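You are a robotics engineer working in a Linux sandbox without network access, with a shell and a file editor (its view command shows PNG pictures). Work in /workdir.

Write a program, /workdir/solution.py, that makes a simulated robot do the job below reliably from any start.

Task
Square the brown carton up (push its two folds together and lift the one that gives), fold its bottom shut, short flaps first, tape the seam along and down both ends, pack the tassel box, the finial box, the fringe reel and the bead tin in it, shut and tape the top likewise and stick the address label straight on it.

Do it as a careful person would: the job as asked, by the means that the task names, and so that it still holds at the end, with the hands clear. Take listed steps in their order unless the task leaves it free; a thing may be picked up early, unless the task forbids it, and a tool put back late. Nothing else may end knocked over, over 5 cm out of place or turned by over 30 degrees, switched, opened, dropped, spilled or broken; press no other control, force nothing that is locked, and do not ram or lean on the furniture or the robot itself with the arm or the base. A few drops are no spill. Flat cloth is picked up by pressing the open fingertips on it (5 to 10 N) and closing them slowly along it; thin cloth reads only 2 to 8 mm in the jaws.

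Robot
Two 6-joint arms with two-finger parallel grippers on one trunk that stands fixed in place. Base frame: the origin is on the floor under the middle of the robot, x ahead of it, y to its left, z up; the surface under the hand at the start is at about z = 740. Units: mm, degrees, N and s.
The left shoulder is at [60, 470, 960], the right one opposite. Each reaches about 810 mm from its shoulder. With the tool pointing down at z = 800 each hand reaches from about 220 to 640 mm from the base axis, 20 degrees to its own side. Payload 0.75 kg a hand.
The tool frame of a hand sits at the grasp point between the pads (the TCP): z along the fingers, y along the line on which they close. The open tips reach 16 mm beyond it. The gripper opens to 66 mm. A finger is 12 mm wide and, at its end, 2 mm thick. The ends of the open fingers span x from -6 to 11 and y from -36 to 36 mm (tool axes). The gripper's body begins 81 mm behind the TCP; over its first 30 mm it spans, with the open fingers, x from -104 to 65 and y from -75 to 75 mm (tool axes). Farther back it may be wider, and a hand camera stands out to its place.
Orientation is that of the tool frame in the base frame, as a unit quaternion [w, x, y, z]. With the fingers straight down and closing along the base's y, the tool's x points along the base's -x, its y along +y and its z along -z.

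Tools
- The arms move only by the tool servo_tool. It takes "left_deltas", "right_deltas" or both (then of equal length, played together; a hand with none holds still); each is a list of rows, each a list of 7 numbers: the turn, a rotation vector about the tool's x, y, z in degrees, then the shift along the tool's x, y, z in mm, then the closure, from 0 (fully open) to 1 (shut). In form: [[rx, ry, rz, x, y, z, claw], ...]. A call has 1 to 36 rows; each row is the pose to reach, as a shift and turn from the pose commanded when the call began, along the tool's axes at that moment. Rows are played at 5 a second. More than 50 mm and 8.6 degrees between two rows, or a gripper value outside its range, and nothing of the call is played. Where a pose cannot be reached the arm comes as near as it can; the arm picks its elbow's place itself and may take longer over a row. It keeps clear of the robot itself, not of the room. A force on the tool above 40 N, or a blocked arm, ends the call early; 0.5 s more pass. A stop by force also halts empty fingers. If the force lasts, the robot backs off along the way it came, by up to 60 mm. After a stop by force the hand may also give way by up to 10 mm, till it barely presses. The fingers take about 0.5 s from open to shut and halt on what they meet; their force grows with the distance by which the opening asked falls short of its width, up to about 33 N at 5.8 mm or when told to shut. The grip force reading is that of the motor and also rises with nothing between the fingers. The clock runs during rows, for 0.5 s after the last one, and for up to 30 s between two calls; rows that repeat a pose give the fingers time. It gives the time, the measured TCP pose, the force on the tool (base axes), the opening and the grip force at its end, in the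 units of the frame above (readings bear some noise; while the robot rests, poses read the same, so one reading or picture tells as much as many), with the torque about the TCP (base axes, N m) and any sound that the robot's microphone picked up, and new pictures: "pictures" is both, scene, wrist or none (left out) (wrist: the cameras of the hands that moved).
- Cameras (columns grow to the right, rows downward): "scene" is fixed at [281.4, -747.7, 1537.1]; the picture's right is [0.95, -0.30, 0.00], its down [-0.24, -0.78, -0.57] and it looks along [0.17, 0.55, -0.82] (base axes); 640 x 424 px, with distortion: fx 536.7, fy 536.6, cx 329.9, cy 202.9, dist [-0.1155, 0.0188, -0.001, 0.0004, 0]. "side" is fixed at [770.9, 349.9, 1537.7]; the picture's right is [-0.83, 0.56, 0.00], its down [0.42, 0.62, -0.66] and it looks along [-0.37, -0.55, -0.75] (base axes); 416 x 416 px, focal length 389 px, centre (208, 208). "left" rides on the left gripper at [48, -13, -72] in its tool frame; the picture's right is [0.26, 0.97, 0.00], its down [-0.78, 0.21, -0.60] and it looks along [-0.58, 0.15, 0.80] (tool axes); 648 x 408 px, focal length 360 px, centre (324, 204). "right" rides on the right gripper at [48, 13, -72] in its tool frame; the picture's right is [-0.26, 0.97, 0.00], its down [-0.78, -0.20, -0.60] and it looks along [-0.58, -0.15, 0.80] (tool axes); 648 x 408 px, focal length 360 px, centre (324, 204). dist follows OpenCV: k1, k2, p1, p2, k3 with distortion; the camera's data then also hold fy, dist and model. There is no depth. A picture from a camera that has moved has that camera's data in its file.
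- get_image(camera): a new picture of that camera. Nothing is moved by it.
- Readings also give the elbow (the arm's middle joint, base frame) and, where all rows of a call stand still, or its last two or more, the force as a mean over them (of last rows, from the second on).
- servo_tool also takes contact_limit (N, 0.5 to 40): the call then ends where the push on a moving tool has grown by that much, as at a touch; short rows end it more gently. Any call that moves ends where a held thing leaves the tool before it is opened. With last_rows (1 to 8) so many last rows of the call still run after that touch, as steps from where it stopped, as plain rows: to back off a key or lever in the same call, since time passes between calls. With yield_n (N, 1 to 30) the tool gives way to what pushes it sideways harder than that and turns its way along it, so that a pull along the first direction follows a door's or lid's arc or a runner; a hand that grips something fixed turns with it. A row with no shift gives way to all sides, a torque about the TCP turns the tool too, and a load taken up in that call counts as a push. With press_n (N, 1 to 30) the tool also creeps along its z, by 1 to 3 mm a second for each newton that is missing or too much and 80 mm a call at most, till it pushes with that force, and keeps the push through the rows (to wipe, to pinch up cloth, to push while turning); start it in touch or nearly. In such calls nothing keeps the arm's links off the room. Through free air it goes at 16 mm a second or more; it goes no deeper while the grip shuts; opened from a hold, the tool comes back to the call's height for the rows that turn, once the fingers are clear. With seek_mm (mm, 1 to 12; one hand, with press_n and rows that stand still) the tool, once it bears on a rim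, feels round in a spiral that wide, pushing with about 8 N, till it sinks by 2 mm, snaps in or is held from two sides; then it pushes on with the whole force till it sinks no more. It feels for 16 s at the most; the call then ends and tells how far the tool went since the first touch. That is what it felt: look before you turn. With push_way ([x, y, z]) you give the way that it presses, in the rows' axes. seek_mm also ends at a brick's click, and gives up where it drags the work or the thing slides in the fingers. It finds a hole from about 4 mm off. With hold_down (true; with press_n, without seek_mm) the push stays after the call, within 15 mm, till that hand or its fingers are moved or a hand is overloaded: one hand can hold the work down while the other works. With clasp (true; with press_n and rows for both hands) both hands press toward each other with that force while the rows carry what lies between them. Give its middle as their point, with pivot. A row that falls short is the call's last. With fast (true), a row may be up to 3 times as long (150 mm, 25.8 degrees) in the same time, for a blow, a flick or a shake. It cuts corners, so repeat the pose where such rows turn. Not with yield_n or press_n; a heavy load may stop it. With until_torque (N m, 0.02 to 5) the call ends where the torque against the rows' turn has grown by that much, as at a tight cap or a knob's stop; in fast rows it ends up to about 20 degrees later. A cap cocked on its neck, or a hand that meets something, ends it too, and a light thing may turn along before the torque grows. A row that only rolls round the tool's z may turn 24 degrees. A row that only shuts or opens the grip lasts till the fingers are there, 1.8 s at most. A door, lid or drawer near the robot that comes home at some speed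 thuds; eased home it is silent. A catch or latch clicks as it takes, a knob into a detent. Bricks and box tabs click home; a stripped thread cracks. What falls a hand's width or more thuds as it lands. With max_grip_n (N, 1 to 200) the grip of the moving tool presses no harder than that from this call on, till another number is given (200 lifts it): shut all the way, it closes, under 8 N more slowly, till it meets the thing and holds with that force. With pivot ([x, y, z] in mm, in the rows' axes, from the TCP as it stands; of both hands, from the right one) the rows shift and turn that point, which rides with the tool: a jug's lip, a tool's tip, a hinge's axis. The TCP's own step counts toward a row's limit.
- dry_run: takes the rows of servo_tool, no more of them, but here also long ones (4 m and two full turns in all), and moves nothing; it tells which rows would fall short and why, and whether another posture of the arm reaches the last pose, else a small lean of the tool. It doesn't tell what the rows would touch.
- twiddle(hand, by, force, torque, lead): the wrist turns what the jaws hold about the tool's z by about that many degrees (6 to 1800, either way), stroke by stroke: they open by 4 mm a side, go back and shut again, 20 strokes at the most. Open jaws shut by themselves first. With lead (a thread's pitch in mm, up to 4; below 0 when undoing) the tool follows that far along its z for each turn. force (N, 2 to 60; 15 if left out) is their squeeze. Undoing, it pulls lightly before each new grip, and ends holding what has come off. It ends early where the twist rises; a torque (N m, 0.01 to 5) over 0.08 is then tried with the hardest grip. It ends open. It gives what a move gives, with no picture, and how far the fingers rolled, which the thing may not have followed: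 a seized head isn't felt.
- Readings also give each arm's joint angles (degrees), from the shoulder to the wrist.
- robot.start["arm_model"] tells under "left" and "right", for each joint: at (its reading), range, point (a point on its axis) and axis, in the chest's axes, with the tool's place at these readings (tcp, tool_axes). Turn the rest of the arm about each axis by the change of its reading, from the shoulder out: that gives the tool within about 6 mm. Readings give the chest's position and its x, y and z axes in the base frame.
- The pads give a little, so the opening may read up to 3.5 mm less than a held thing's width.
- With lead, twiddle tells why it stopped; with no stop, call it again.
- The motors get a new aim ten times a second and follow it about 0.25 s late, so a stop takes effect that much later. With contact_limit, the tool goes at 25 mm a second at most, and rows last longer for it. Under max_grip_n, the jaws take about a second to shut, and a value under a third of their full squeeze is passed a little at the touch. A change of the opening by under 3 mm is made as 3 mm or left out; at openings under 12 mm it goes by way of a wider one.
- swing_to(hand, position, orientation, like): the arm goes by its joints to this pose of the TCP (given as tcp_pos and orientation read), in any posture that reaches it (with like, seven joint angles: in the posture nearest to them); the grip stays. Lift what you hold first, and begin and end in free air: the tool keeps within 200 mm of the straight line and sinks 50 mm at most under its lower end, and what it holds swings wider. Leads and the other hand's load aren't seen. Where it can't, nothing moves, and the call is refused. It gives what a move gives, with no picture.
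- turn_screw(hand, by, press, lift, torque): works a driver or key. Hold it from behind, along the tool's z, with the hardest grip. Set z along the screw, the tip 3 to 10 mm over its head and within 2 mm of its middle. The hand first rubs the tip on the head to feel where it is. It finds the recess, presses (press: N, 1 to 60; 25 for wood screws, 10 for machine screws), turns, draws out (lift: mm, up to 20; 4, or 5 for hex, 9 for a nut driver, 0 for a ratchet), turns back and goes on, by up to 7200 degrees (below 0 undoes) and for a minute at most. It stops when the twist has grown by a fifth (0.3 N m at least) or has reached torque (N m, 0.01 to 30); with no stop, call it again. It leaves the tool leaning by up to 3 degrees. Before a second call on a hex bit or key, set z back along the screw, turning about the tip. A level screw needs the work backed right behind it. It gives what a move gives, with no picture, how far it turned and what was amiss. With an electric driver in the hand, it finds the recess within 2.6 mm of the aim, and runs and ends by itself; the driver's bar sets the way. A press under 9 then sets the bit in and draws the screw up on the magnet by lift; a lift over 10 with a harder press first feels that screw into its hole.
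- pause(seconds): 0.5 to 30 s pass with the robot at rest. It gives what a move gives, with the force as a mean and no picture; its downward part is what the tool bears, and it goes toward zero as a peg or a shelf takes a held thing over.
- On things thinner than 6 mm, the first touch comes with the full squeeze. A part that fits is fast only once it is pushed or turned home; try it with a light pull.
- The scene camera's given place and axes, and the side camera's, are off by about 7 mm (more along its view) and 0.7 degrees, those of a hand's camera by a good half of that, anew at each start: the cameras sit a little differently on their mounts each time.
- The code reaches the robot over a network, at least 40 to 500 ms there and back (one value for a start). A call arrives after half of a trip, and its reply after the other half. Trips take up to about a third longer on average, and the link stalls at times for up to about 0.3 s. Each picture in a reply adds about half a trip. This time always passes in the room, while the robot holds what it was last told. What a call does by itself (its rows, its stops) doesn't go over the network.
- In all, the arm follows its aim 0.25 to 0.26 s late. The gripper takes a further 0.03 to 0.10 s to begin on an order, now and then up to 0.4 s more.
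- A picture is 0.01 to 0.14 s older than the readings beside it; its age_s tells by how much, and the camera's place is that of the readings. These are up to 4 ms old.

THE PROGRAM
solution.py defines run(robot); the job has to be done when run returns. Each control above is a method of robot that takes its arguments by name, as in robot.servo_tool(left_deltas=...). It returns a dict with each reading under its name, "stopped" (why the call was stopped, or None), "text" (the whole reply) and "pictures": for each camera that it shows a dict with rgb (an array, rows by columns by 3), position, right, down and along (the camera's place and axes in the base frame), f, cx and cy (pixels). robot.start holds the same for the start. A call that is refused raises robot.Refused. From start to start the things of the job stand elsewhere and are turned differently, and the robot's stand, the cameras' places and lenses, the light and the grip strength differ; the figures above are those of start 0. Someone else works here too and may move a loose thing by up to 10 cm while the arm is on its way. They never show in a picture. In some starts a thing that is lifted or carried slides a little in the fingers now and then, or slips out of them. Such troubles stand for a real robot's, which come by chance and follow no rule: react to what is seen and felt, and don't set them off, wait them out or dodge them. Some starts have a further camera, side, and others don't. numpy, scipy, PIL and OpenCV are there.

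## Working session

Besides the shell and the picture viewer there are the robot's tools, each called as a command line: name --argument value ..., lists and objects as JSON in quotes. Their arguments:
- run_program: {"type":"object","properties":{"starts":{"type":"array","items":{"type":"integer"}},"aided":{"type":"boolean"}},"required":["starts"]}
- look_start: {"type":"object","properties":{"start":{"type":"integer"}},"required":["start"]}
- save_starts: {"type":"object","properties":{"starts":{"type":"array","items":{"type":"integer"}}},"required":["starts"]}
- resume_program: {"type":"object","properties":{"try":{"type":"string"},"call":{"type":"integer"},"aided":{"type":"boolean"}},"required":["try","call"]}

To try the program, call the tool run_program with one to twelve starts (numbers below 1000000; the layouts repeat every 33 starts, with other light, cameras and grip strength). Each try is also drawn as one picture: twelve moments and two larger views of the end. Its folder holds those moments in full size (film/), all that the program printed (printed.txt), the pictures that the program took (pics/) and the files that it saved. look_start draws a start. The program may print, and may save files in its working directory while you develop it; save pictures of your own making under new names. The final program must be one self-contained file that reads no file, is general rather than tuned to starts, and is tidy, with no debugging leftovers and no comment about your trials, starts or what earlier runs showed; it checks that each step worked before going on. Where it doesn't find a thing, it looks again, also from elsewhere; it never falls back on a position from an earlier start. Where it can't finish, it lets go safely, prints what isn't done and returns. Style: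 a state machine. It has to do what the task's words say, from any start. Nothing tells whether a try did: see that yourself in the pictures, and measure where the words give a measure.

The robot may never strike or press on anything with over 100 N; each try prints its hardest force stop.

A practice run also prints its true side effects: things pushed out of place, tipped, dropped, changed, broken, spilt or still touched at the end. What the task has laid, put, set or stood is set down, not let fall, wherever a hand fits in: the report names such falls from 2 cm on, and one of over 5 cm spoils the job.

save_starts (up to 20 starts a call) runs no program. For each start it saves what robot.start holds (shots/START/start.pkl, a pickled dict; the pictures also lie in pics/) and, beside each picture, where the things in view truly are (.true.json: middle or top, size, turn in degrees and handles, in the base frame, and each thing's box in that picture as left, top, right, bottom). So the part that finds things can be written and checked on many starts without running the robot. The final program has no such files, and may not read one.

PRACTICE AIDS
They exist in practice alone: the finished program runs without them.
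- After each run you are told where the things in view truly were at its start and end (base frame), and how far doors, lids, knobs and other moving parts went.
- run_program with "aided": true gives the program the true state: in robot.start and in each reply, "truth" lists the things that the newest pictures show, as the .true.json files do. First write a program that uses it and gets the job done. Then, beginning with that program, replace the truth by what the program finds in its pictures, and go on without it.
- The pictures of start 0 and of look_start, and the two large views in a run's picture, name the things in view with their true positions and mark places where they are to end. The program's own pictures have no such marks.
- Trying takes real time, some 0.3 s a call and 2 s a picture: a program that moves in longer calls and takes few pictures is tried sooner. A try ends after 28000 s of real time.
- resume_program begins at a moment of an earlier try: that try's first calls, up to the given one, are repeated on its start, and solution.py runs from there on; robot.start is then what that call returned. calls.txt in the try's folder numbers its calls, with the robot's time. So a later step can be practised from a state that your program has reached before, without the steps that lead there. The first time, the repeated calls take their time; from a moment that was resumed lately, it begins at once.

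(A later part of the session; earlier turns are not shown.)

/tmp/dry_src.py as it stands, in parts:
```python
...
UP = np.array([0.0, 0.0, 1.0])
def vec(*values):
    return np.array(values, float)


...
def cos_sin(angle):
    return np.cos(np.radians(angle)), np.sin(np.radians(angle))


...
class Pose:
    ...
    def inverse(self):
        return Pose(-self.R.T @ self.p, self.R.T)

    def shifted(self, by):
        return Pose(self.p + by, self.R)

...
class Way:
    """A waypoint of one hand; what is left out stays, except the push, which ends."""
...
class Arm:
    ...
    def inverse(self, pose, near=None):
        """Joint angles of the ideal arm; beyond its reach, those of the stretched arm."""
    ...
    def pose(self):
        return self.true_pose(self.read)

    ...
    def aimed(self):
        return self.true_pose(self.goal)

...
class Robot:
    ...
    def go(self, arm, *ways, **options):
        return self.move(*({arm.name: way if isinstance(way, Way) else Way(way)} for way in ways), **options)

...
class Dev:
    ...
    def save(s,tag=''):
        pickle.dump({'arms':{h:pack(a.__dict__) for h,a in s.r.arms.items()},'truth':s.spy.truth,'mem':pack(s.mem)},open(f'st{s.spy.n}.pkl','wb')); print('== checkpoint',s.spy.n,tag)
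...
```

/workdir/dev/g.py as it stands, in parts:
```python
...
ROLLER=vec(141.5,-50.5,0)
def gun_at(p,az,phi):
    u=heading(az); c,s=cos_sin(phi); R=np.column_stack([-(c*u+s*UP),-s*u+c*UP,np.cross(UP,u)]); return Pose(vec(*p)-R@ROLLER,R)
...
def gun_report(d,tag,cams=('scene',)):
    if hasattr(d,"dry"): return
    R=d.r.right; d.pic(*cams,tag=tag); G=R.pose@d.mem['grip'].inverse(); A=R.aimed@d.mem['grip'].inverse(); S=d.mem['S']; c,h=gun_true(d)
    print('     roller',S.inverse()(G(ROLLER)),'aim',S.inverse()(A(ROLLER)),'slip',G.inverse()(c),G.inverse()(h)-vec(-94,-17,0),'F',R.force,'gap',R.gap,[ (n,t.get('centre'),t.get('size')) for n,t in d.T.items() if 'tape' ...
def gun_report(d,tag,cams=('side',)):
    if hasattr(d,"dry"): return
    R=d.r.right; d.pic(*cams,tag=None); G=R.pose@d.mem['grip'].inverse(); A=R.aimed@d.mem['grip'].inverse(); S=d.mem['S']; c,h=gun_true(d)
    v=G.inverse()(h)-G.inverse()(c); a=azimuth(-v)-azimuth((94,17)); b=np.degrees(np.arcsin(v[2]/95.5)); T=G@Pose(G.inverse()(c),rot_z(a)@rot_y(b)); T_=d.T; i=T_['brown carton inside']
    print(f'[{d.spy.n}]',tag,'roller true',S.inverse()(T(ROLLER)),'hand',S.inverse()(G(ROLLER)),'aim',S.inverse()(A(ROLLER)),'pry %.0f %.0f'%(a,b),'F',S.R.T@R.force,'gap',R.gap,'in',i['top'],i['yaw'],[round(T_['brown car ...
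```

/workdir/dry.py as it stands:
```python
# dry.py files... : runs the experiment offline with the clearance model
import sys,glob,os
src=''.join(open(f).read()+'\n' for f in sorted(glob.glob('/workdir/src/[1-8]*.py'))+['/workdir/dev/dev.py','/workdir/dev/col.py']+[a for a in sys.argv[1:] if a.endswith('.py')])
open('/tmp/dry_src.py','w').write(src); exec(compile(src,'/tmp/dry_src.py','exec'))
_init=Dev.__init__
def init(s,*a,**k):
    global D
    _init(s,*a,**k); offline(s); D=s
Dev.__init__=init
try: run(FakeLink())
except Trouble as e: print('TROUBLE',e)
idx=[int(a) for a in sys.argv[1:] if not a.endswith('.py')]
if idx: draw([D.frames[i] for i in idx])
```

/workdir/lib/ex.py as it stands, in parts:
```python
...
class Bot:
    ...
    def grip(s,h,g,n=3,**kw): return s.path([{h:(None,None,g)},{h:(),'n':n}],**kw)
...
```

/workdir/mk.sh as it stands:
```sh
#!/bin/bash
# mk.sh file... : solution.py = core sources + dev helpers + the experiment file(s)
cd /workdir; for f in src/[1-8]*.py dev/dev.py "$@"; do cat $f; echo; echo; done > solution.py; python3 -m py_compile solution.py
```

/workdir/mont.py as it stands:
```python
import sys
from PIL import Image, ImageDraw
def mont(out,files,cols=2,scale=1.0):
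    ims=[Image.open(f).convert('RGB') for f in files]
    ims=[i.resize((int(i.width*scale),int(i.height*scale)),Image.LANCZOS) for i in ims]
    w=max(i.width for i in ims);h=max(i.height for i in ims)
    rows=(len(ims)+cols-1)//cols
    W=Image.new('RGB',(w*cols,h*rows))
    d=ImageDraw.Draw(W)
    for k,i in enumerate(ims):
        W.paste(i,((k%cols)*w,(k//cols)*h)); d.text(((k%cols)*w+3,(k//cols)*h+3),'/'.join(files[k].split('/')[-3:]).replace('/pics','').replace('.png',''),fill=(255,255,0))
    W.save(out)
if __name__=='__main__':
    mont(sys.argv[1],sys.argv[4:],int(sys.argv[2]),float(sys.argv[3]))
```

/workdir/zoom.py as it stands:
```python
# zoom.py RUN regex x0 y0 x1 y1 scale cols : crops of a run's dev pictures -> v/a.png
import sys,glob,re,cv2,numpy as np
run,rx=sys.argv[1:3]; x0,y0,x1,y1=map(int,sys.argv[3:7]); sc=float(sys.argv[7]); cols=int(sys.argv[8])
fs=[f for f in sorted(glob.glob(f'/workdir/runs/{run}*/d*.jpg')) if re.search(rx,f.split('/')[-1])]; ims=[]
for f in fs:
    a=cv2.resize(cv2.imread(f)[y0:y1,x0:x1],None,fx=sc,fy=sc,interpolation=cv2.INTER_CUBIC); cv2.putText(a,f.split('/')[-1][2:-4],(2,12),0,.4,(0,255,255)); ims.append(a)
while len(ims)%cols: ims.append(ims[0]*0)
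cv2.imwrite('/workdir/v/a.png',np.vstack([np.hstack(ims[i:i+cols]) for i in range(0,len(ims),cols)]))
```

```bash
cd /workdir; python3 mont.py v/a.png 3 0.85 runs/016_start18/d0087_right_.jpg runs/016_start18/d0089_right_.jpg runs/016_start18/d0091_right_.jpg runs/004_start0/pics/0{18,22,25,29,33,37}_right.png
```

```text
(no output)
```

View /workdir/v/a.png

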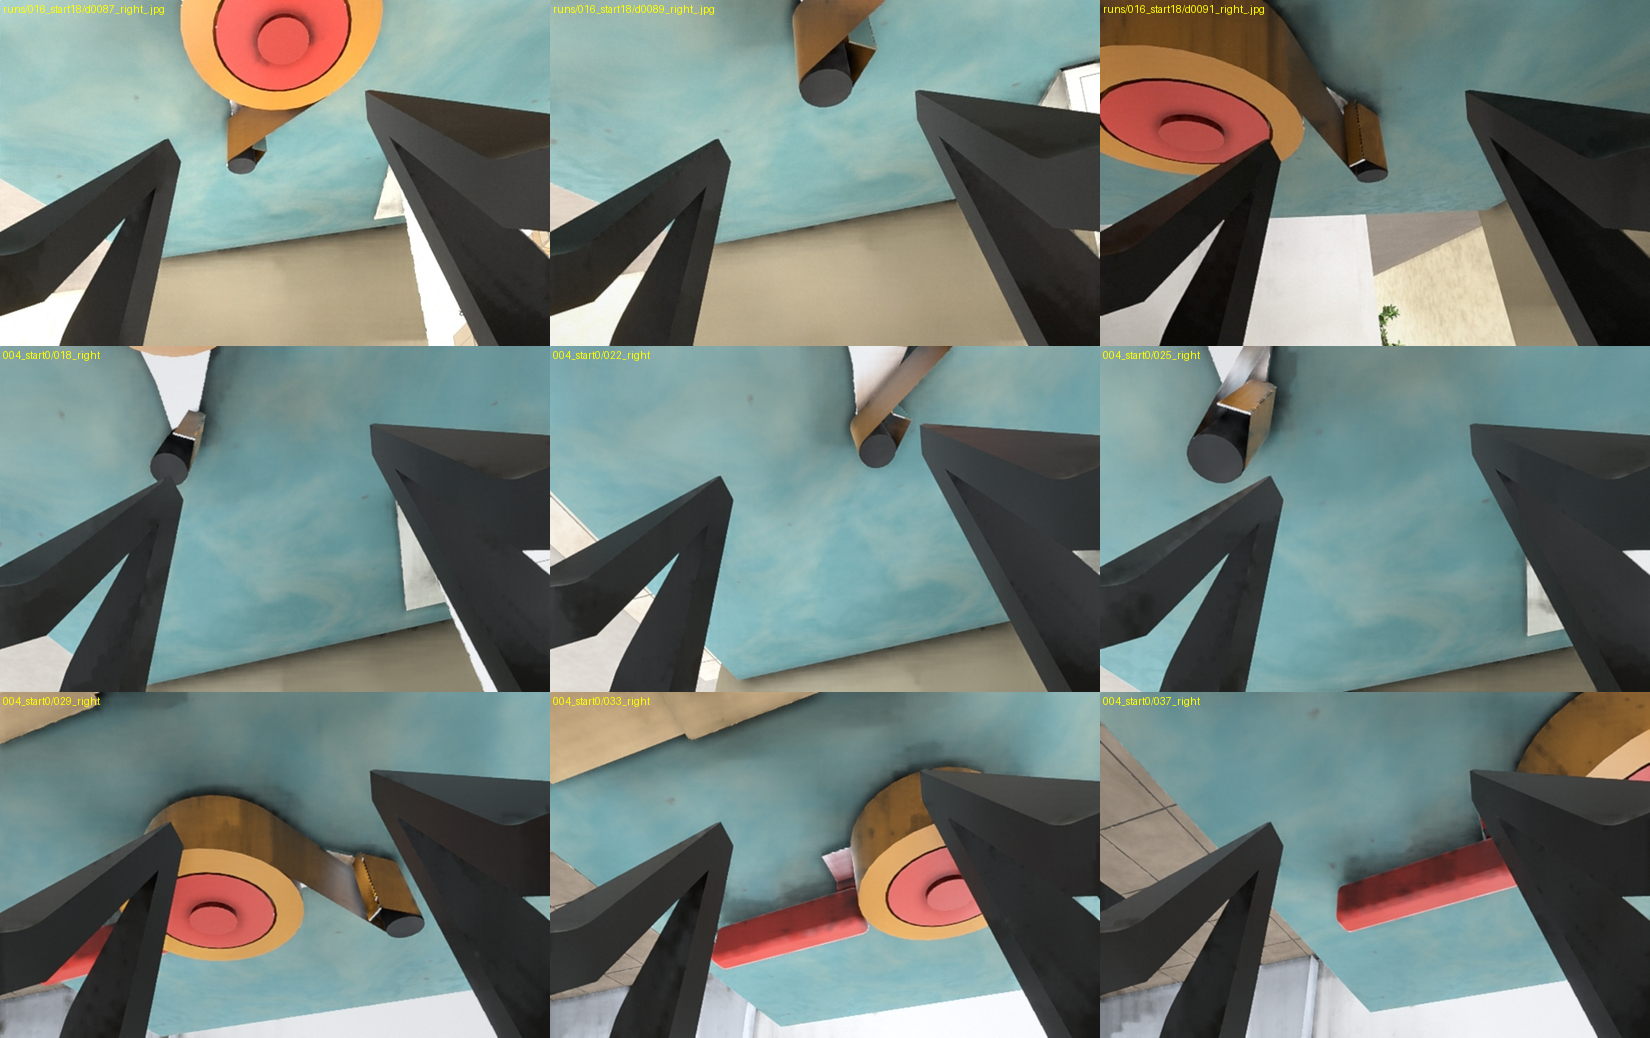

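```bash
cd /workdir; cat > dev/e2.py <<'EOF'
def run(robot):
    d=Dev(robot,state=(32,176)); r=d.r; L,R=r.left,r.right; S=d.mem['S']; grip=d.mem['grip']
    def w(x,z,phi,n=0,f=0,t=0):
        c,s=cos_sin(n); return Way(gun_at(S((x,3,z+4)),93,phi)@grip,push=S.R@(f*vec(c,0,-s)+t*vec(s,0,c)))
    r.go(R,w(-134,-25,95,0,3,1),w(-134,-5,95,0,3,1),w(-128,6,90,35,3,1),speed=30); gun_report(d,'notch')
    r.go(R,w(-128,6,62,35,3,1),speed=30); gun_report(d,'turned'); d.save()
    r.go(R,w(-124,15,62,0,2,0),w(-121,12,62,90,3,1),speed=20); gun_report(d,'down')
    for x in (-110,-100,-90,-80):
        r.go(R,w(x,12,62,90,4,1),speed=30); gun_report(d,f'x{x}')
    r.go(R,w(-60,12,80,90,4,1),speed=30); gun_report(d,'80')
    r.go(R,w(-40,12,90,90,4,1),speed=30); gun_report(d,'90')
    r.go(R,w(-25,12,100,90,4,1),speed=30); gun_report(d,'100')
    r.go(R,w(-10,12,110,90,4,1),speed=30); gun_report(d,'110')
    r.go(R,w(-10,45,110),speed=30); gun_report(d,'lift',('side','left'))
EOF
python3 dry.py dev/g.py dev/e2.py; ./mk.sh dev/g.py dev/e2.py
```

```text
~177 rows 15 room {'r': 39} 
~178 rows 16 room {'r': 25} 
~179 rows 5 room {'r': 23} 
~180 rows 2 room {'r': 22} 
~181 rows 2 room {'r': 22} 
~182 rows 2 room {'r': 21} 
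~183 rows 2 room {'r': 20} 
~184 rows 7 room {'r': 22} 
~185 rows 3 room {'r': 36} 
~186 rows 4 room {'r': 43} 
~187 rows 4 room {'r': 42} 
~188 rows 6 room {'r': 37} 
```

resume_program --try "032_start18" --call 176 --aided true

```text
start 18: the program ran to its end; ended at 382 s after 25 calls; force stops 0; side effects: order back bottom is still touched; order front bottom is still touched; order gun is still touched; picture: runs/036_start18/film.png
truly, at the start (base frame, mm): brown carton middle [435.0, -115.0, 742.0], turned -90.0 degrees; tassel box middle [305.0, 103.0, 755.0], turned 164.0 degrees; brown carton inside top [390.0, -115.0, 828.0], turned -90.0 degrees; finial box middle [437.0, 223.0, 757.0], turned -154.0 degrees; fringe reel middle [431.0, 52.0, 759.0], turned 13.0 degrees; bead tin middle [343.0, 252.0, 757.0], turned -142.0 degrees; address label middle [540.0, 130.0, 815.0], turned -90.0 degrees; brown carton front bottom flap middle [341.0, -115.0, 742.0], turned to 0.0 degrees (shut 90.0, open 0.0); brown carton left wall middle [435.0, -80.0, 749.0], turned to 2.0 degrees (shut 90.0, open 0.0); brown carton left bottom flap middle [345.0, -80.0, 749.0], turned to 0.0 degrees (shut 90.0, open 0.0); brown carton back wall middle [435.0, -285.0, 752.0], turned to 178.0 degrees (shut 90.0, open 0.0); brown carton back bottom flap middle [341.0, -285.0, 752.0], turned to 0.0 degrees (shut 90.0, open 0.0); brown carton left top flap middle [525.0, -80.0, 749.0], turned to 0.0 degrees (shut 90.0, open 0.0); brown carton front top flap middle [529.0, -115.0, 742.0], turned to 0.0 degrees (shut 90.0, open 0.0); brown carton back top flap middle [529.0, -285.0, 752.0], turned to 0.0 degrees (shut 90.0, open 0.0); label feeder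 middle [566.0, 130.0, 777.0], turned -90.0 degrees
truly, at the end (base frame, mm): brown carton middle [311.0, -108.0, 876.0], turned -87.0 degrees; tassel box middle [300.0, 361.0, 755.0], turned -180.0 degrees; brown carton inside top [397.0, -104.0, 921.0], turned -87.0 degrees; finial box middle [437.0, 223.0, 757.0], turned -154.0 degrees; fringe reel middle [416.0, 369.0, 759.0], turned 60.0 degrees; bead tin middle [343.0, 252.0, 757.0], turned -142.0 degrees; address label middle [540.0, 130.0, 815.0], turned -90.0 degrees; brown carton left bottom flap middle [394.0, -26.0, 923.0], turned to 90.0 degrees (shut 90.0, open 0.0); red tape gun middle [399.0, -211.0, 1086.0], turned 84.0 degrees; brown carton front bottom flap middle [354.0, -106.0, 927.0], turned to 90.3 degrees (shut 90.0, open 0.0); brown carton back bottom flap middle [441.0, -103.0, 927.0], turned to 90.3 degrees (shut 90.0, open 0.0); brown carton left wall middle [392.0, 17.0, 876.0], turned to 89.6 degrees (shut 90.0, open 0.0); brown carton back wall middle [484.0, -101.0, 876.0], turned to 90.4 degrees (shut 90.0, open 0.0); brown carton right bottom flap middle [401.0, -183.0, 923.0], turned to 90.1 degrees (shut 90.0, open 0.0); brown carton left top flap middle [392.0, 17.0, 787.0], turned to -0.0 degrees (shut 90.0, open 0.0); brown carton back top flap middle [483.0, -101.0, 783.0], turned to 2.3 degrees (shut 90.0, open 0.0)
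truly, parts that move: brown carton front bottom flap turns from 90 (shut) to 0 (open) degrees: 0 at the start, 0 to 90.3 on the way, 90.3 at the end; brown carton left wall turns from 90 (shut) to 0 (open) degrees: 2 at the start, 2 to 89.6 on the way, 89.6 at the end; brown carton left bottom flap turns from 90 (shut) to 0 (open) degrees: 0 at the start, 0 to 90 on the way, 90 at the end; brown carton back wall turns from 90 (shut) to 0 (open) degrees: 178 at the start, 90.4 to 178 on the way, 90.4 at the end; brown carton back bottom flap turns from 90 (shut) to 0 (open) degrees: 0 at the start, 0 to 90.3 on the way, 90.3 at the end; brown carton left top flap turns from 90 (shut) to 0 (open) degrees: 0 at the start, 0 to 0 on the way, -0 at the end; brown carton front top flap turns from 90 (shut) to 0 (open) degrees: 0 at the start, -0.9 to 0 on the way, -0.8 at the end; brown carton back top flap turns from 90 (shut) to 0 (open) degrees: 0 at the start, 0 to 2.3 on the way, 2.3 at the end
[178] notch roller true [-128.8   -6.1    6.5] hand [-125.9    0.5    9.3] aim [-128.    3.   10.] pry 1 4 F [-7.2  3.6 -6.6] gap 21.8 in [398.0, -104.0, 921.0] -87.0 [90, 90] []
   ! 179 servo_tool ['heard: rip']
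[180] turned roller true [-128.1   -1.8    6.5] hand [-125.     2.8    7.9] aim [-128.    3.   10.] pry 1 3 F [-11.    4.4  -7.2] gap 21.8 in [398.0, -104.0, 921.0] -87.0 [90, 90] []
== checkpoint 180 
[182] down roller true [-123.3   -2.3   10.9] hand [-119.9    3.9   12.5] aim [-121.    3.   16.] pry 1 3 F [-9.7  3.8 -5.6] gap 21.8 in [398.0, -104.0, 921.0] -87.0 [90, 90] []
[184] x-110 roller true [-111.3   -1.7   11.6] hand [-109.7    3.3   13.3] aim [-110.    3.   16.] pry 0 3 F [-10.4   4.4  -5.7] gap 21.8 in [398.0, -104.0, 921.0] -87.0 [90, 90] []
[186] x-100 roller true [-102.3   -2.5   12.7] hand [-99.6   3.2  14.2] aim [-100.    3.   16.] pry 1 3 F [-10.1   3.9  -5.7] gap 21.8 in [398.0, -104.0, 921.0] -87.0 [90, 90] []
   ! 187 servo_tool ['heard: rip']
[188] x-90 roller true [-93.3  -1.8  12.7] hand [-89.4   3.4  14.1] aim [-90.   3.  16.] pry 1 3 F [-11.5   4.1  -4.9] gap 21.8 in [398.0, -104.0, 921.0] -87.0 [90, 90] []
[190] x-80 roller true [-83.3  -2.5  12.7] hand [-80.8   3.1  13.7] aim [-80.   3.  16.] pry 1 3 F [-12.    4.2  -4.8] gap 21.8 in [398.0, -104.0, 921.0] -87.0 [90, 90] []
   ! 191 servo_tool ['heard: rip']
[192] 80 roller true [-58.8  -1.3  12. ] hand [-56.8   4.8  14.6] aim [-60.   3.  16.] pry 0 3 F [10.1 -5.2  3.2] gap 21.8 in [397.0, -104.0, 921.0] -87.0 [90, 90] []
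[194] 90 roller true [-41.   -1.7  11.9] hand [-37.7   4.   15.7] aim [-40.   3.  16.] pry 1 3 F [ 9.4 -4.7  2.8] gap 21.8 in [397.0, -104.0, 921.0] -87.0 [90, 90] []
[196] 100 roller true [-25.3  -2.5  12. ] hand [-23.8   4.3  15.3] aim [-25.   3.  16.] pry 1 4 F [ 7.6 -5.2  2.4] gap 21.8 in [397.0, -104.0, 921.0] -87.0 [90, 90] []
[198] 110 roller true [-11.2  -1.4  12.1] hand [-10.5   3.3  15.2] aim [-10.   3.  16.] pry 0 3 F [ 6.9 -5.   2.9] gap 21.8 in [397.0, -104.0, 921.0] -87.0 [90, 90] []
[201] lift roller true [-12.4  -4.3  40.2] hand [-11.2   2.9  42.3] aim [-10.   3.  49.] pry 0 4 F [  0.4   0.4 -10.5] gap 21.8 in [397.0, -104.0, 921.0] -87.0 [90, 90] []
```

```bash
cd /workdir; python3 zoom.py 036 'side' 140 40 300 220 2.5 4
```

```text
(no output)
```

View /workdir/v/a.png

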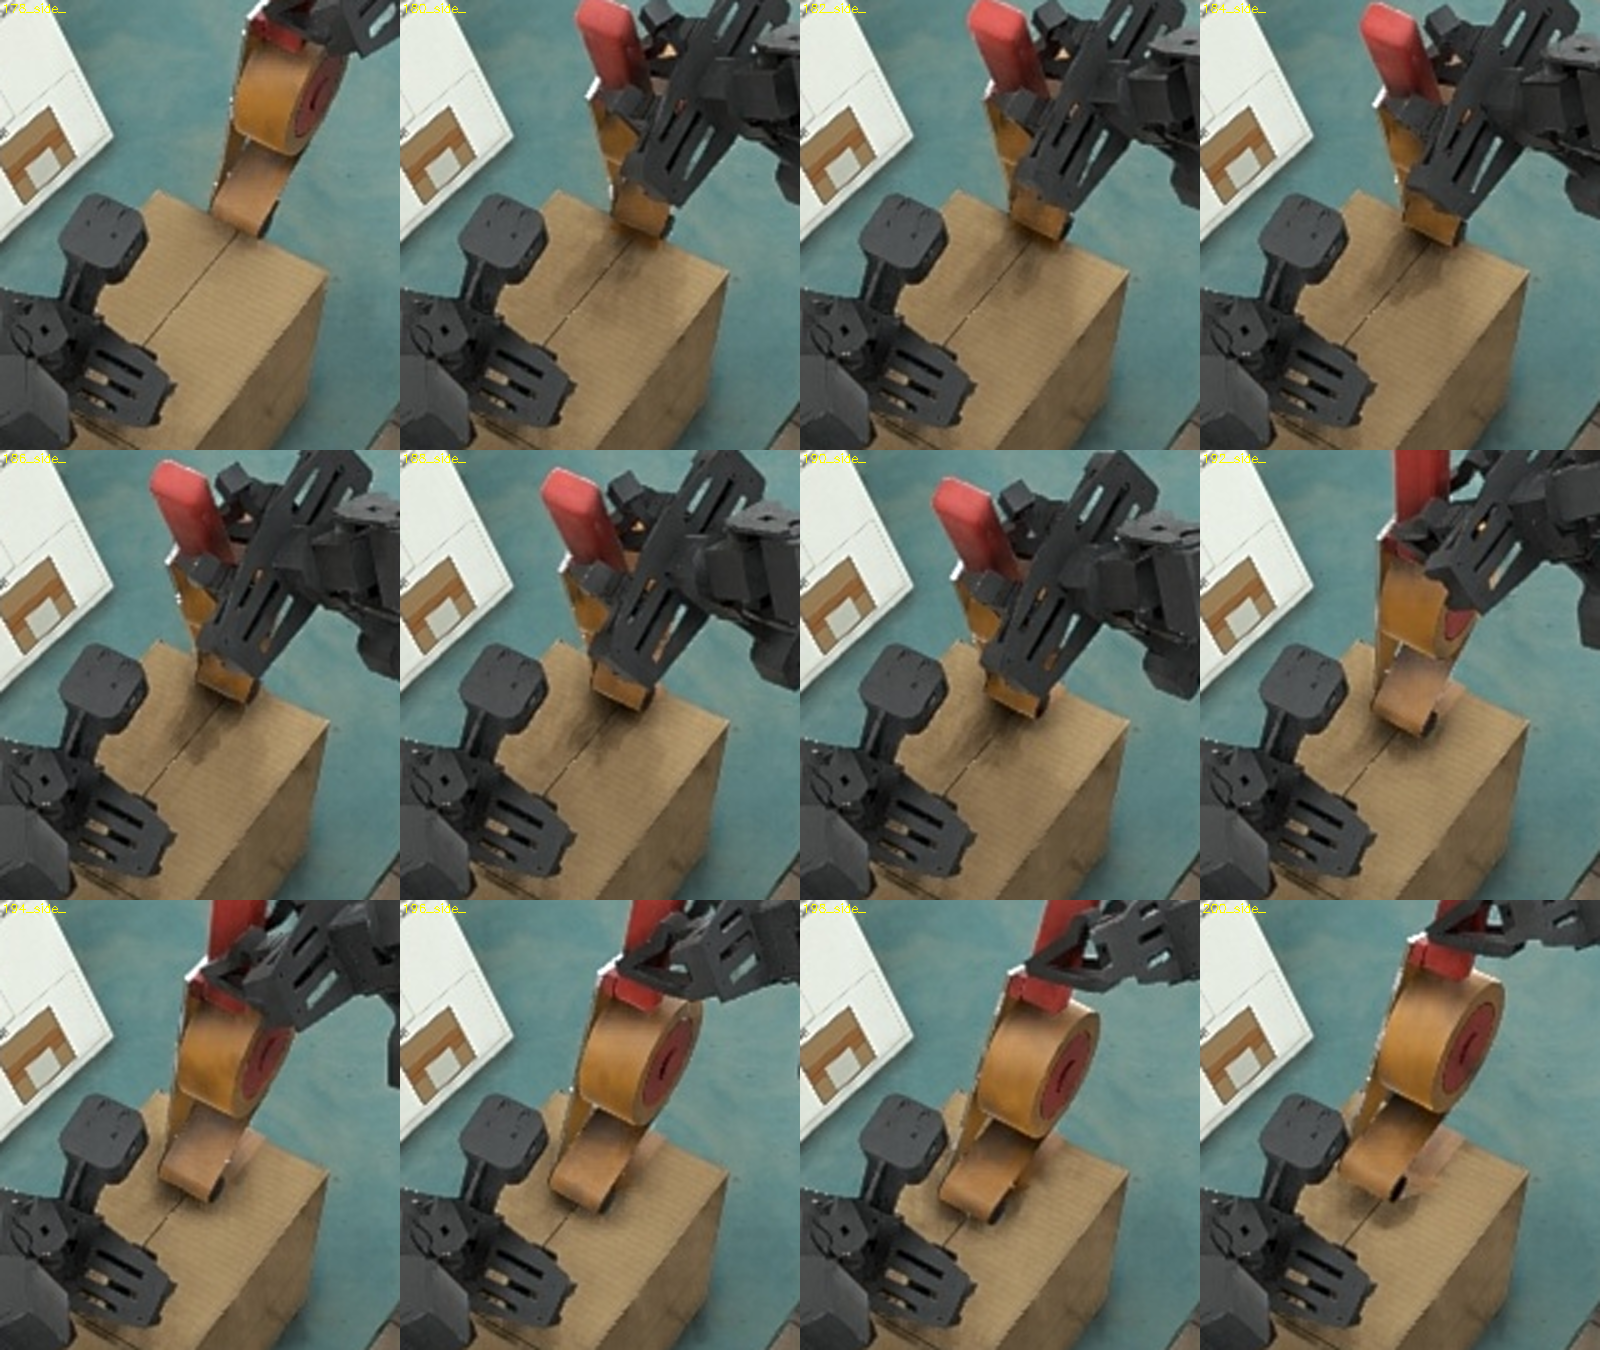

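```bash
cd /workdir
for r in 005 006_start18 009 024 030 032 035 036; do d=$(ls -d runs/$r*|tail -1); echo $d; ls -l --time-style=full-iso $d $d/pics | awk '{print $7,$9}' | grep -v '^ ' | cut -c1-8,19- | sort | sed -n '1p;2p;4p;8p;12p;16p;$p' | tr '\n' ';'; echo; tail -1 $d/calls.txt; done
```

```text
runs/005_start18
00:00:00 000_left.json;00:00:00 000_left.png;00:00:00 000_right.png;00:00:00 000_side.png;00:00:00 010_right.png;00:00:00 012_side.png;09:59:03 film;
35 38.7 s get_image
runs/006_start18
00:00:00 000_left.json;00:00:00 000_left.png;00:00:00 000_right.png;00:00:00 000_side.png;00:00:00 007_right.png;00:00:00 012_right.png;10:05:05 film;
96 127.5 s get_image
runs/009_start18
00:00:00 027_side.json;00:00:00 027_side.png;00:00:00 036_side.png;00:00:00 040_side.png;00:00:00 045_side.png;10:25:48 d0020_side_dragged.jpg;10:28:12 film;
36 59.4 s servo_tool
runs/024_start18
00:00:00 147_side.json;00:00:00 147_side.png;00:00:00 149_side.png;00:00:00 154_side.png;00:00:00 157_scene.png;00:00:00 161_side.png;11:44:49 film;
127 273.6 s get_image
runs/030_start18
00:00:00 198_side.json;00:00:00 198_side.png;00:00:00 202_side.png;00:00:00 206_side.png;00:00:00 210_side.png;00:00:00 219_side.png;12:11:10 film;
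175 356.6 s get_image
runs/032_start18
00:00:00 215_side.json;00:00:00 215_side.png;00:00:00 221_side.png;00:00:00 225_side.png;00:00:00 229_side.png;00:00:00 film.png;12:28:19 film;
183 366.7 s get_image
runs/035_start18
00:00:00 225_side.json;00:00:00 225_side.png;00:00:00 227_side.png;00:00:00 231_side.png;00:00:00 236_side.png;00:00:00 239_side.png;12:53:05 film;
192 378.6 s get_image
runs/036_start18
00:00:00 226_side.json;00:00:00 226_side.png;00:00:00 228_side.png;00:00:00 232_side.png;00:00:00 236_side.png;00:00:00 240_side.png;12:58:05 film;
201 381.4 s get_image
```

```bash
cd /workdir; for r in 006_start18 007 024 030 031 032 033 034 035 036; do d=$(ls -d runs/$r*|tail -1); echo -n "$d: "; ls -l --time-style=full-iso $d | awk '{print substr($7,1,8),$9}' | grep -v '^ ' | grep -v 00:00:00 | sort | cut -c1-14 | tr '\n' ';'; echo; done | cut -c1-520
```

```text
runs/006_start18: 10:00:33 solut;10:00:34 print;10:04:53 cal.p;10:04:53 pics;10:05:05 film;
runs/007_start18: 10:12:18 solut;10:13:36 st16.;10:13:57 st23.;10:14:00 d0025;10:14:01 d0026;10:14:09 d0028;10:14:09 st28.;10:14:16 d0030;10:14:16 st30.;10:14:22 d0032;10:14:22 st32.;10:14:29 d0034;10:14:29 st34.;10:14:36 d0036;10:14:36 st36.;10:14:46 d0038;10:14:47 d0039;10:15:12 d0041;10:15:12 pics;10:15:12 print;10:15:53 film;
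runs/024_start18: 11:42:02 solut;11:42:36 d0115;11:42:36 st115;11:42:47 d0117;11:43:02 d0119;11:43:02 st119;11:43:31 d0121;11:43:33 d0122;11:43:33 st122;11:43:45 d0124;11:43:54 d0126;11:43:55 d0127;11:43:55 pics;11:43:55 print;11:43:55 st127;11:44:49 film;
runs/030_start18: 12:05:33 solut;12:06:40 d0158;12:06:51 d0160;12:07:03 d0162;12:07:03 st162;12:07:22 d0164;12:07:22 st164;12:07:38 d0166;12:07:56 d0169;12:07:56 st169;12:09:36 d0174;12:09:38 d0175;12:09:38 pics;12:09:38 print;12:09:38 st175;12:11:10 film;
runs/031_start18: 12:12:03 solut;12:15:28 d0177;12:15:28 st177;12:15:49 d0179;12:15:49 st179;12:16:10 d0181;12:16:10 st181;12:16:30 d0183;12:16:32 d0184;12:16:32 pics;12:16:32 print;12:16:32 st184;12:18:32 film;
runs/032_start18: 12:20:54 solut;12:24:55 d0174;12:24:55 st174;12:25:07 d0176;12:25:07 st176;12:25:27 d0178;12:25:27 st178;12:25:49 d0180;12:25:49 st180;12:26:08 d0182;12:26:10 d0183;12:26:10 pics;12:26:10 print;12:26:10 st183;12:28:19 film;
runs/033_start18: 12:29:31 solut;12:32:31 d0180;12:32:31 st180;12:32:47 d0182;12:32:47 st182;12:33:09 d0184;12:33:09 st184;12:33:18 d0186;12:33:18 pics;12:33:18 print;12:33:18 st186;12:35:12 film;
runs/034_start18: 12:40:53 solut;12:41:51 d0187;12:42:01 d0189;12:42:13 d0191;12:42:37 d0193;12:42:39 d0194;12:42:39 st194;12:42:54 d0196;12:42:56 d0197;12:42:56 pics;12:42:56 print;12:44:21 film;
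runs/035_start18: 12:48:47 solut;12:50:35 d0178;12:50:35 st178;12:50:41 d0180;12:50:46 d0182;12:51:04 d0184;12:51:04 st184;12:51:29 d0187;12:51:31 d0188;12:51:31 st188;12:51:42 d0190;12:51:53 d0192;12:51:53 pics;12:51:53 print;12:53:05 film;
runs/036_start18: 12:54:58 solut;12:55:17 d0178;12:55:33 d0180;12:55:33 st180;12:55:43 d0182;12:55:48 d0184;12:55:53 d0186;12:55:58 d0188;12:56:03 d0190;12:56:15 d0192;12:56:23 d0194;12:56:32 d0196;12:56:41 d0198;12:56:51 d0200;12:56:52 d0201;12:56:52 pics;12:56:52 print;12:58:05 film;
```

```bash
cd /workdir; cat > dev/e2.py <<'EOF'
def run(robot):
    d=Dev(robot,state=(32,176)); r=d.r; L,R=r.left,r.right; S=d.mem['S']; grip=d.mem['grip']
    def w(x,z,phi,n=0,f=0,t=0):
        c,s=cos_sin(n); return Way(gun_at(S((x,3,z+4)),93,phi)@grip,push=S.R@(f*vec(c,0,-s)+t*vec(s,0,c)))
    def say(tag): print(f'[{d.spy.n}]',tag,S.inverse()((R.pose@grip.inverse())(ROLLER)))
    r.go(R,w(-134,-25,95,0,3,1),w(-134,-5,95,0,3,1),w(-128,6,95,35,3,1),speed=30); say('notch')
    r.go(R,w(-124,15,95,0,2,0),w(-116,13,95,90,3,1),speed=20); say('down')
    for x in (-110,-103,-96,-88,-80):
        r.go(R,w(x,12,95,90,3,1),speed=30); say(f'x{x}')
    r.go(R,w(-80,22,95),w(-40,22,95),speed=30); say('hop')
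    r.go(R,w(-40,12,95,90,3,0),speed=30); say('land')
    r.go(R,w(-20,12,95,90,3,1),speed=30); gun_report(d,'on')
    r.go(L,Way(L.aimed.shifted(30*UP)),Way(L.aimed.shifted(vec(-20,230,130))),speed=150)
    r.go(R,w(30,12,110,90,3,1),w(70,22,120),speed=40); say('120')
    for phi in (130,138):
        r.go(R,w(70+phi-120,22,phi),speed=40); say(f'{phi}')
    for x in (110,130,150):
        r.go(R,w(x,22,138),speed=40); say(f'{x}')
    r.go(R,w(150,70,130),speed=60); say('up')
    r.go(R,w(150,130,120),speed=60); gun_report(d,'up',('side','scene'))
EOF
python3 dry.py dev/g.py dev/e2.py | cut -c1-100; ./mk.sh dev/g.py dev/e2.py
```

```text
~177 rows 13 room {'r': 38} 
[177] notch [-128.    3.   10.]
~178 rows 6 room {'r': 38} 
[178] down [-116.    3.   17.]
~179 rows 2 room {'r': 39} 
[179] x-110 [-110.    3.   16.]
~180 rows 2 room {'r': 40} 
[180] x-103 [-103.    3.   16.]
~181 rows 2 room {'r': 41} 
[181] x-96 [-96.   3.  16.]
~182 rows 2 room {'r': 41} 
[182] x-88 [-88.   3.  16.]
~183 rows 2 room {'r': 42} 
[183] x-80 [-80.   3.  16.]
~184 rows 9 room {'r': 41} 
[184] hop [-40.   3.  26.]
~185 rows 2 room {'r': 44} 
[185] land [-40.   3.  16.]
~186 rows 4 room {'r': 44} 
~187 rows 10 room {'l': 39} 
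~188 rows 5 room {'r': 45} 
[188] 120 [70.  3. 26.]
~189 rows 4 room {'r': 51} 
[189] 130 [80.  3. 26.]
~190 rows 3 room {'r': 17} 
[190] 138 [88.  3. 26.]
~191 rows 3 room {'r': 17} 
[191] 110 [110.   3.  26.]
~192 rows 3 room {'r': 18} 
[192] 130 [130.   3.  26.]
~193 rows 3 room {'r': 18} 
[193] 150 [150.   3.  26.]
~194 rows 6 room {'r': 29} 
[194] up [150.   3.  74.]
~195 rows 8 room {'r': 38} 
```

resume_program --try "032_start18" --call 176 --aided true

```text
start 18: the program crashed; ended at 373 s after 12 calls; force stops 0; side effects: order back bottom is still touched; order front bottom is still touched; order gun is still touched; picture: runs/037_start18/film.png
truly, at the start (base frame, mm): brown carton middle [435.0, -115.0, 742.0], turned -90.0 degrees; tassel box middle [305.0, 103.0, 755.0], turned 164.0 degrees; brown carton inside top [390.0, -115.0, 828.0], turned -90.0 degrees; finial box middle [437.0, 223.0, 757.0], turned -154.0 degrees; fringe reel middle [431.0, 52.0, 759.0], turned 13.0 degrees; bead tin middle [343.0, 252.0, 757.0], turned -142.0 degrees; address label middle [540.0, 130.0, 815.0], turned -90.0 degrees; brown carton front bottom flap middle [341.0, -115.0, 742.0], turned to 0.0 degrees (shut 90.0, open 0.0); brown carton left wall middle [435.0, -80.0, 749.0], turned to 2.0 degrees (shut 90.0, open 0.0); brown carton left bottom flap middle [345.0, -80.0, 749.0], turned to 0.0 degrees (shut 90.0, open 0.0); brown carton back wall middle [435.0, -285.0, 752.0], turned to 178.0 degrees (shut 90.0, open 0.0); brown carton back bottom flap middle [341.0, -285.0, 752.0], turned to 0.0 degrees (shut 90.0, open 0.0); brown carton left top flap middle [525.0, -80.0, 749.0], turned to 0.0 degrees (shut 90.0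, open 0.0); brown carton front top flap middle [529.0, -115.0, 742.0], turned to 0.0 degrees (shut 90.0, open 0.0); brown carton back top flap middle [529.0, -285.0, 752.0], turned to 0.0 degrees (shut 90.0, open 0.0); label feeder middle [566.0, 130.0, 777.0], turned -90.0 degrees
truly, at the end (base frame, mm): brown carton middle [311.0, -108.0, 876.0], turned -87.0 degrees; tassel box middle [300.0, 361.0, 755.0], turned -180.0 degrees; brown carton inside top [398.0, -104.0, 921.0], turned -87.0 degrees; finial box middle [437.0, 223.0, 757.0], turned -154.0 degrees; fringe reel middle [416.0, 369.0, 759.0], turned 60.0 degrees; bead tin middle [343.0, 252.0, 757.0], turned -142.0 degrees; address label middle [540.0, 130.0, 815.0], turned -90.0 degrees; brown carton left bottom flap middle [394.0, -26.0, 923.0], turned to 90.0 degrees (shut 90.0, open 0.0); red tape gun middle [397.0, -188.0, 1078.0], turned 57.0 degrees; brown carton front bottom flap middle [354.0, -106.0, 927.0], turned to 90.3 degrees (shut 90.0, open 0.0); brown carton back bottom flap middle [441.0, -103.0, 927.0], turned to 90.3 degrees (shut 90.0, open 0.0); brown carton left wall middle [392.0, 17.0, 876.0], turned to 89.6 degrees (shut 90.0, open 0.0); brown carton back wall middle [484.0, -101.0, 876.0], turned to 90.4 degrees (shut 90.0, open 0.0); brown carton right bottom flap middle [401.0, -183.0, 923.0], turned to 90.1 degrees (shut 90.0, open 0.0); brown carton left top flap middle [392.0, 17.0, 786.0], turned to -0.0 degrees (shut 90.0, open 0.0); brown carton back top flap middle [483.0, -101.0, 783.0], turned to 2.3 degrees (shut 90.0, open 0.0)
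truly, parts that move: brown carton front bottom flap turns from 90 (shut) to 0 (open) degrees: 0 at the start, 0 to 90.3 on the way, 90.3 at the end; brown carton left wall turns from 90 (shut) to 0 (open) degrees: 2 at the start, 2 to 89.6 on the way, 89.6 at the end; brown carton left bottom flap turns from 90 (shut) to 0 (open) degrees: 0 at the start, 0 to 90 on the way, 90 at the end; brown carton back wall turns from 90 (shut) to 0 (open) degrees: 178 at the start, 90.4 to 178 on the way, 90.4 at the end; brown carton back bottom flap turns from 90 (shut) to 0 (open) degrees: 0 at the start, 0 to 90.3 on the way, 90.3 at the end; brown carton left top flap turns from 90 (shut) to 0 (open) degrees: 0 at the start, 0 to 0 on the way, -0 at the end; brown carton front top flap turns from 90 (shut) to 0 (open) degrees: 0 at the start, -0.9 to 0 on the way, -0.8 at the end; brown carton back top flap turns from 90 (shut) to 0 (open) degrees: 0 at the start, 0 to 2.3 on the way, 2.3 at the end
[177] notch [-127.8    0.4    9.2]
   ! 178 servo_tool ['heard: rip']
[178] down [-117.1    1.9   15.5]
[179] x-110 [-108.5    0.6   15.5]
[180] x-103 [-102.     0.9   15.6]
   ! 181 servo_tool ['heard: rip']
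[181] x-96 [-95.    1.3  15.6]
[182] x-88 [-87.7   2.2  14.9]
[183] x-80 [-79.8   1.7  15.3]
[184] hop [-42.2   3.   22.4]
   ! 185 servo_tool ['heard: rip']
[185] land [-39.7   1.1  15.2]
[187] on roller true [-21.7  -2.8  12.2] hand [-20.5   2.2  15.1] aim [-20.   3.  16.] pry 0 3 F [-9.1  3.4 -6.4] gap 21.8 in [398.0, -104.0, 921.0] -87.0 [90, 90] []
Traceback (most recent call last):
  File "solution.py", line 460, in run
    r.go(L,Way(L.aimed.shifted(30*UP)),Way(L.aimed.shifted(vec(-20,230,130))),speed=150)
    ~~~~^^^^^^^^^^^^^^^^^^^^^^^^^^^^^^^^^^^^^^^^^^^^^^^^^^^^^^^^^^^^^^^^^^^^^^^^^^^^^^^^
  File "solution.py", line 339, in go
    return self.move(*({arm.name: way if isinstance(way, Way) else Way(way)} for way in ways), **options)
           ~~~~~~~~~^^^^^^^^^^^^^^^^^^^^^^^^^^^^^^^^^^^^^^^^^^^^^^^^^^^^^^^^^^^^^^^^^^^^^^^^^^^^^^^^^^^^^
  File "solution.py", line 329, in move
    reply = self.note(self.link.servo_tool(**deltas, **options))
                      ~~~~~~~~~~~~~~~~~~~~^^^^^^^^^^^^^^^^^^^^^
  File "solution.py", line 356, in f
    s.n+=1; r=getattr(s.r,k)(**kw); s.see(r); s.last=r
              ~~~~~~~~~~~~~~^^^^^^
Refused: row 1 steps farther than a row can; nothing moved
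```

```bash
cd /workdir; python3 zoom.py 037 'side' 100 40 300 260 3 2
```

```text
(no output)
```

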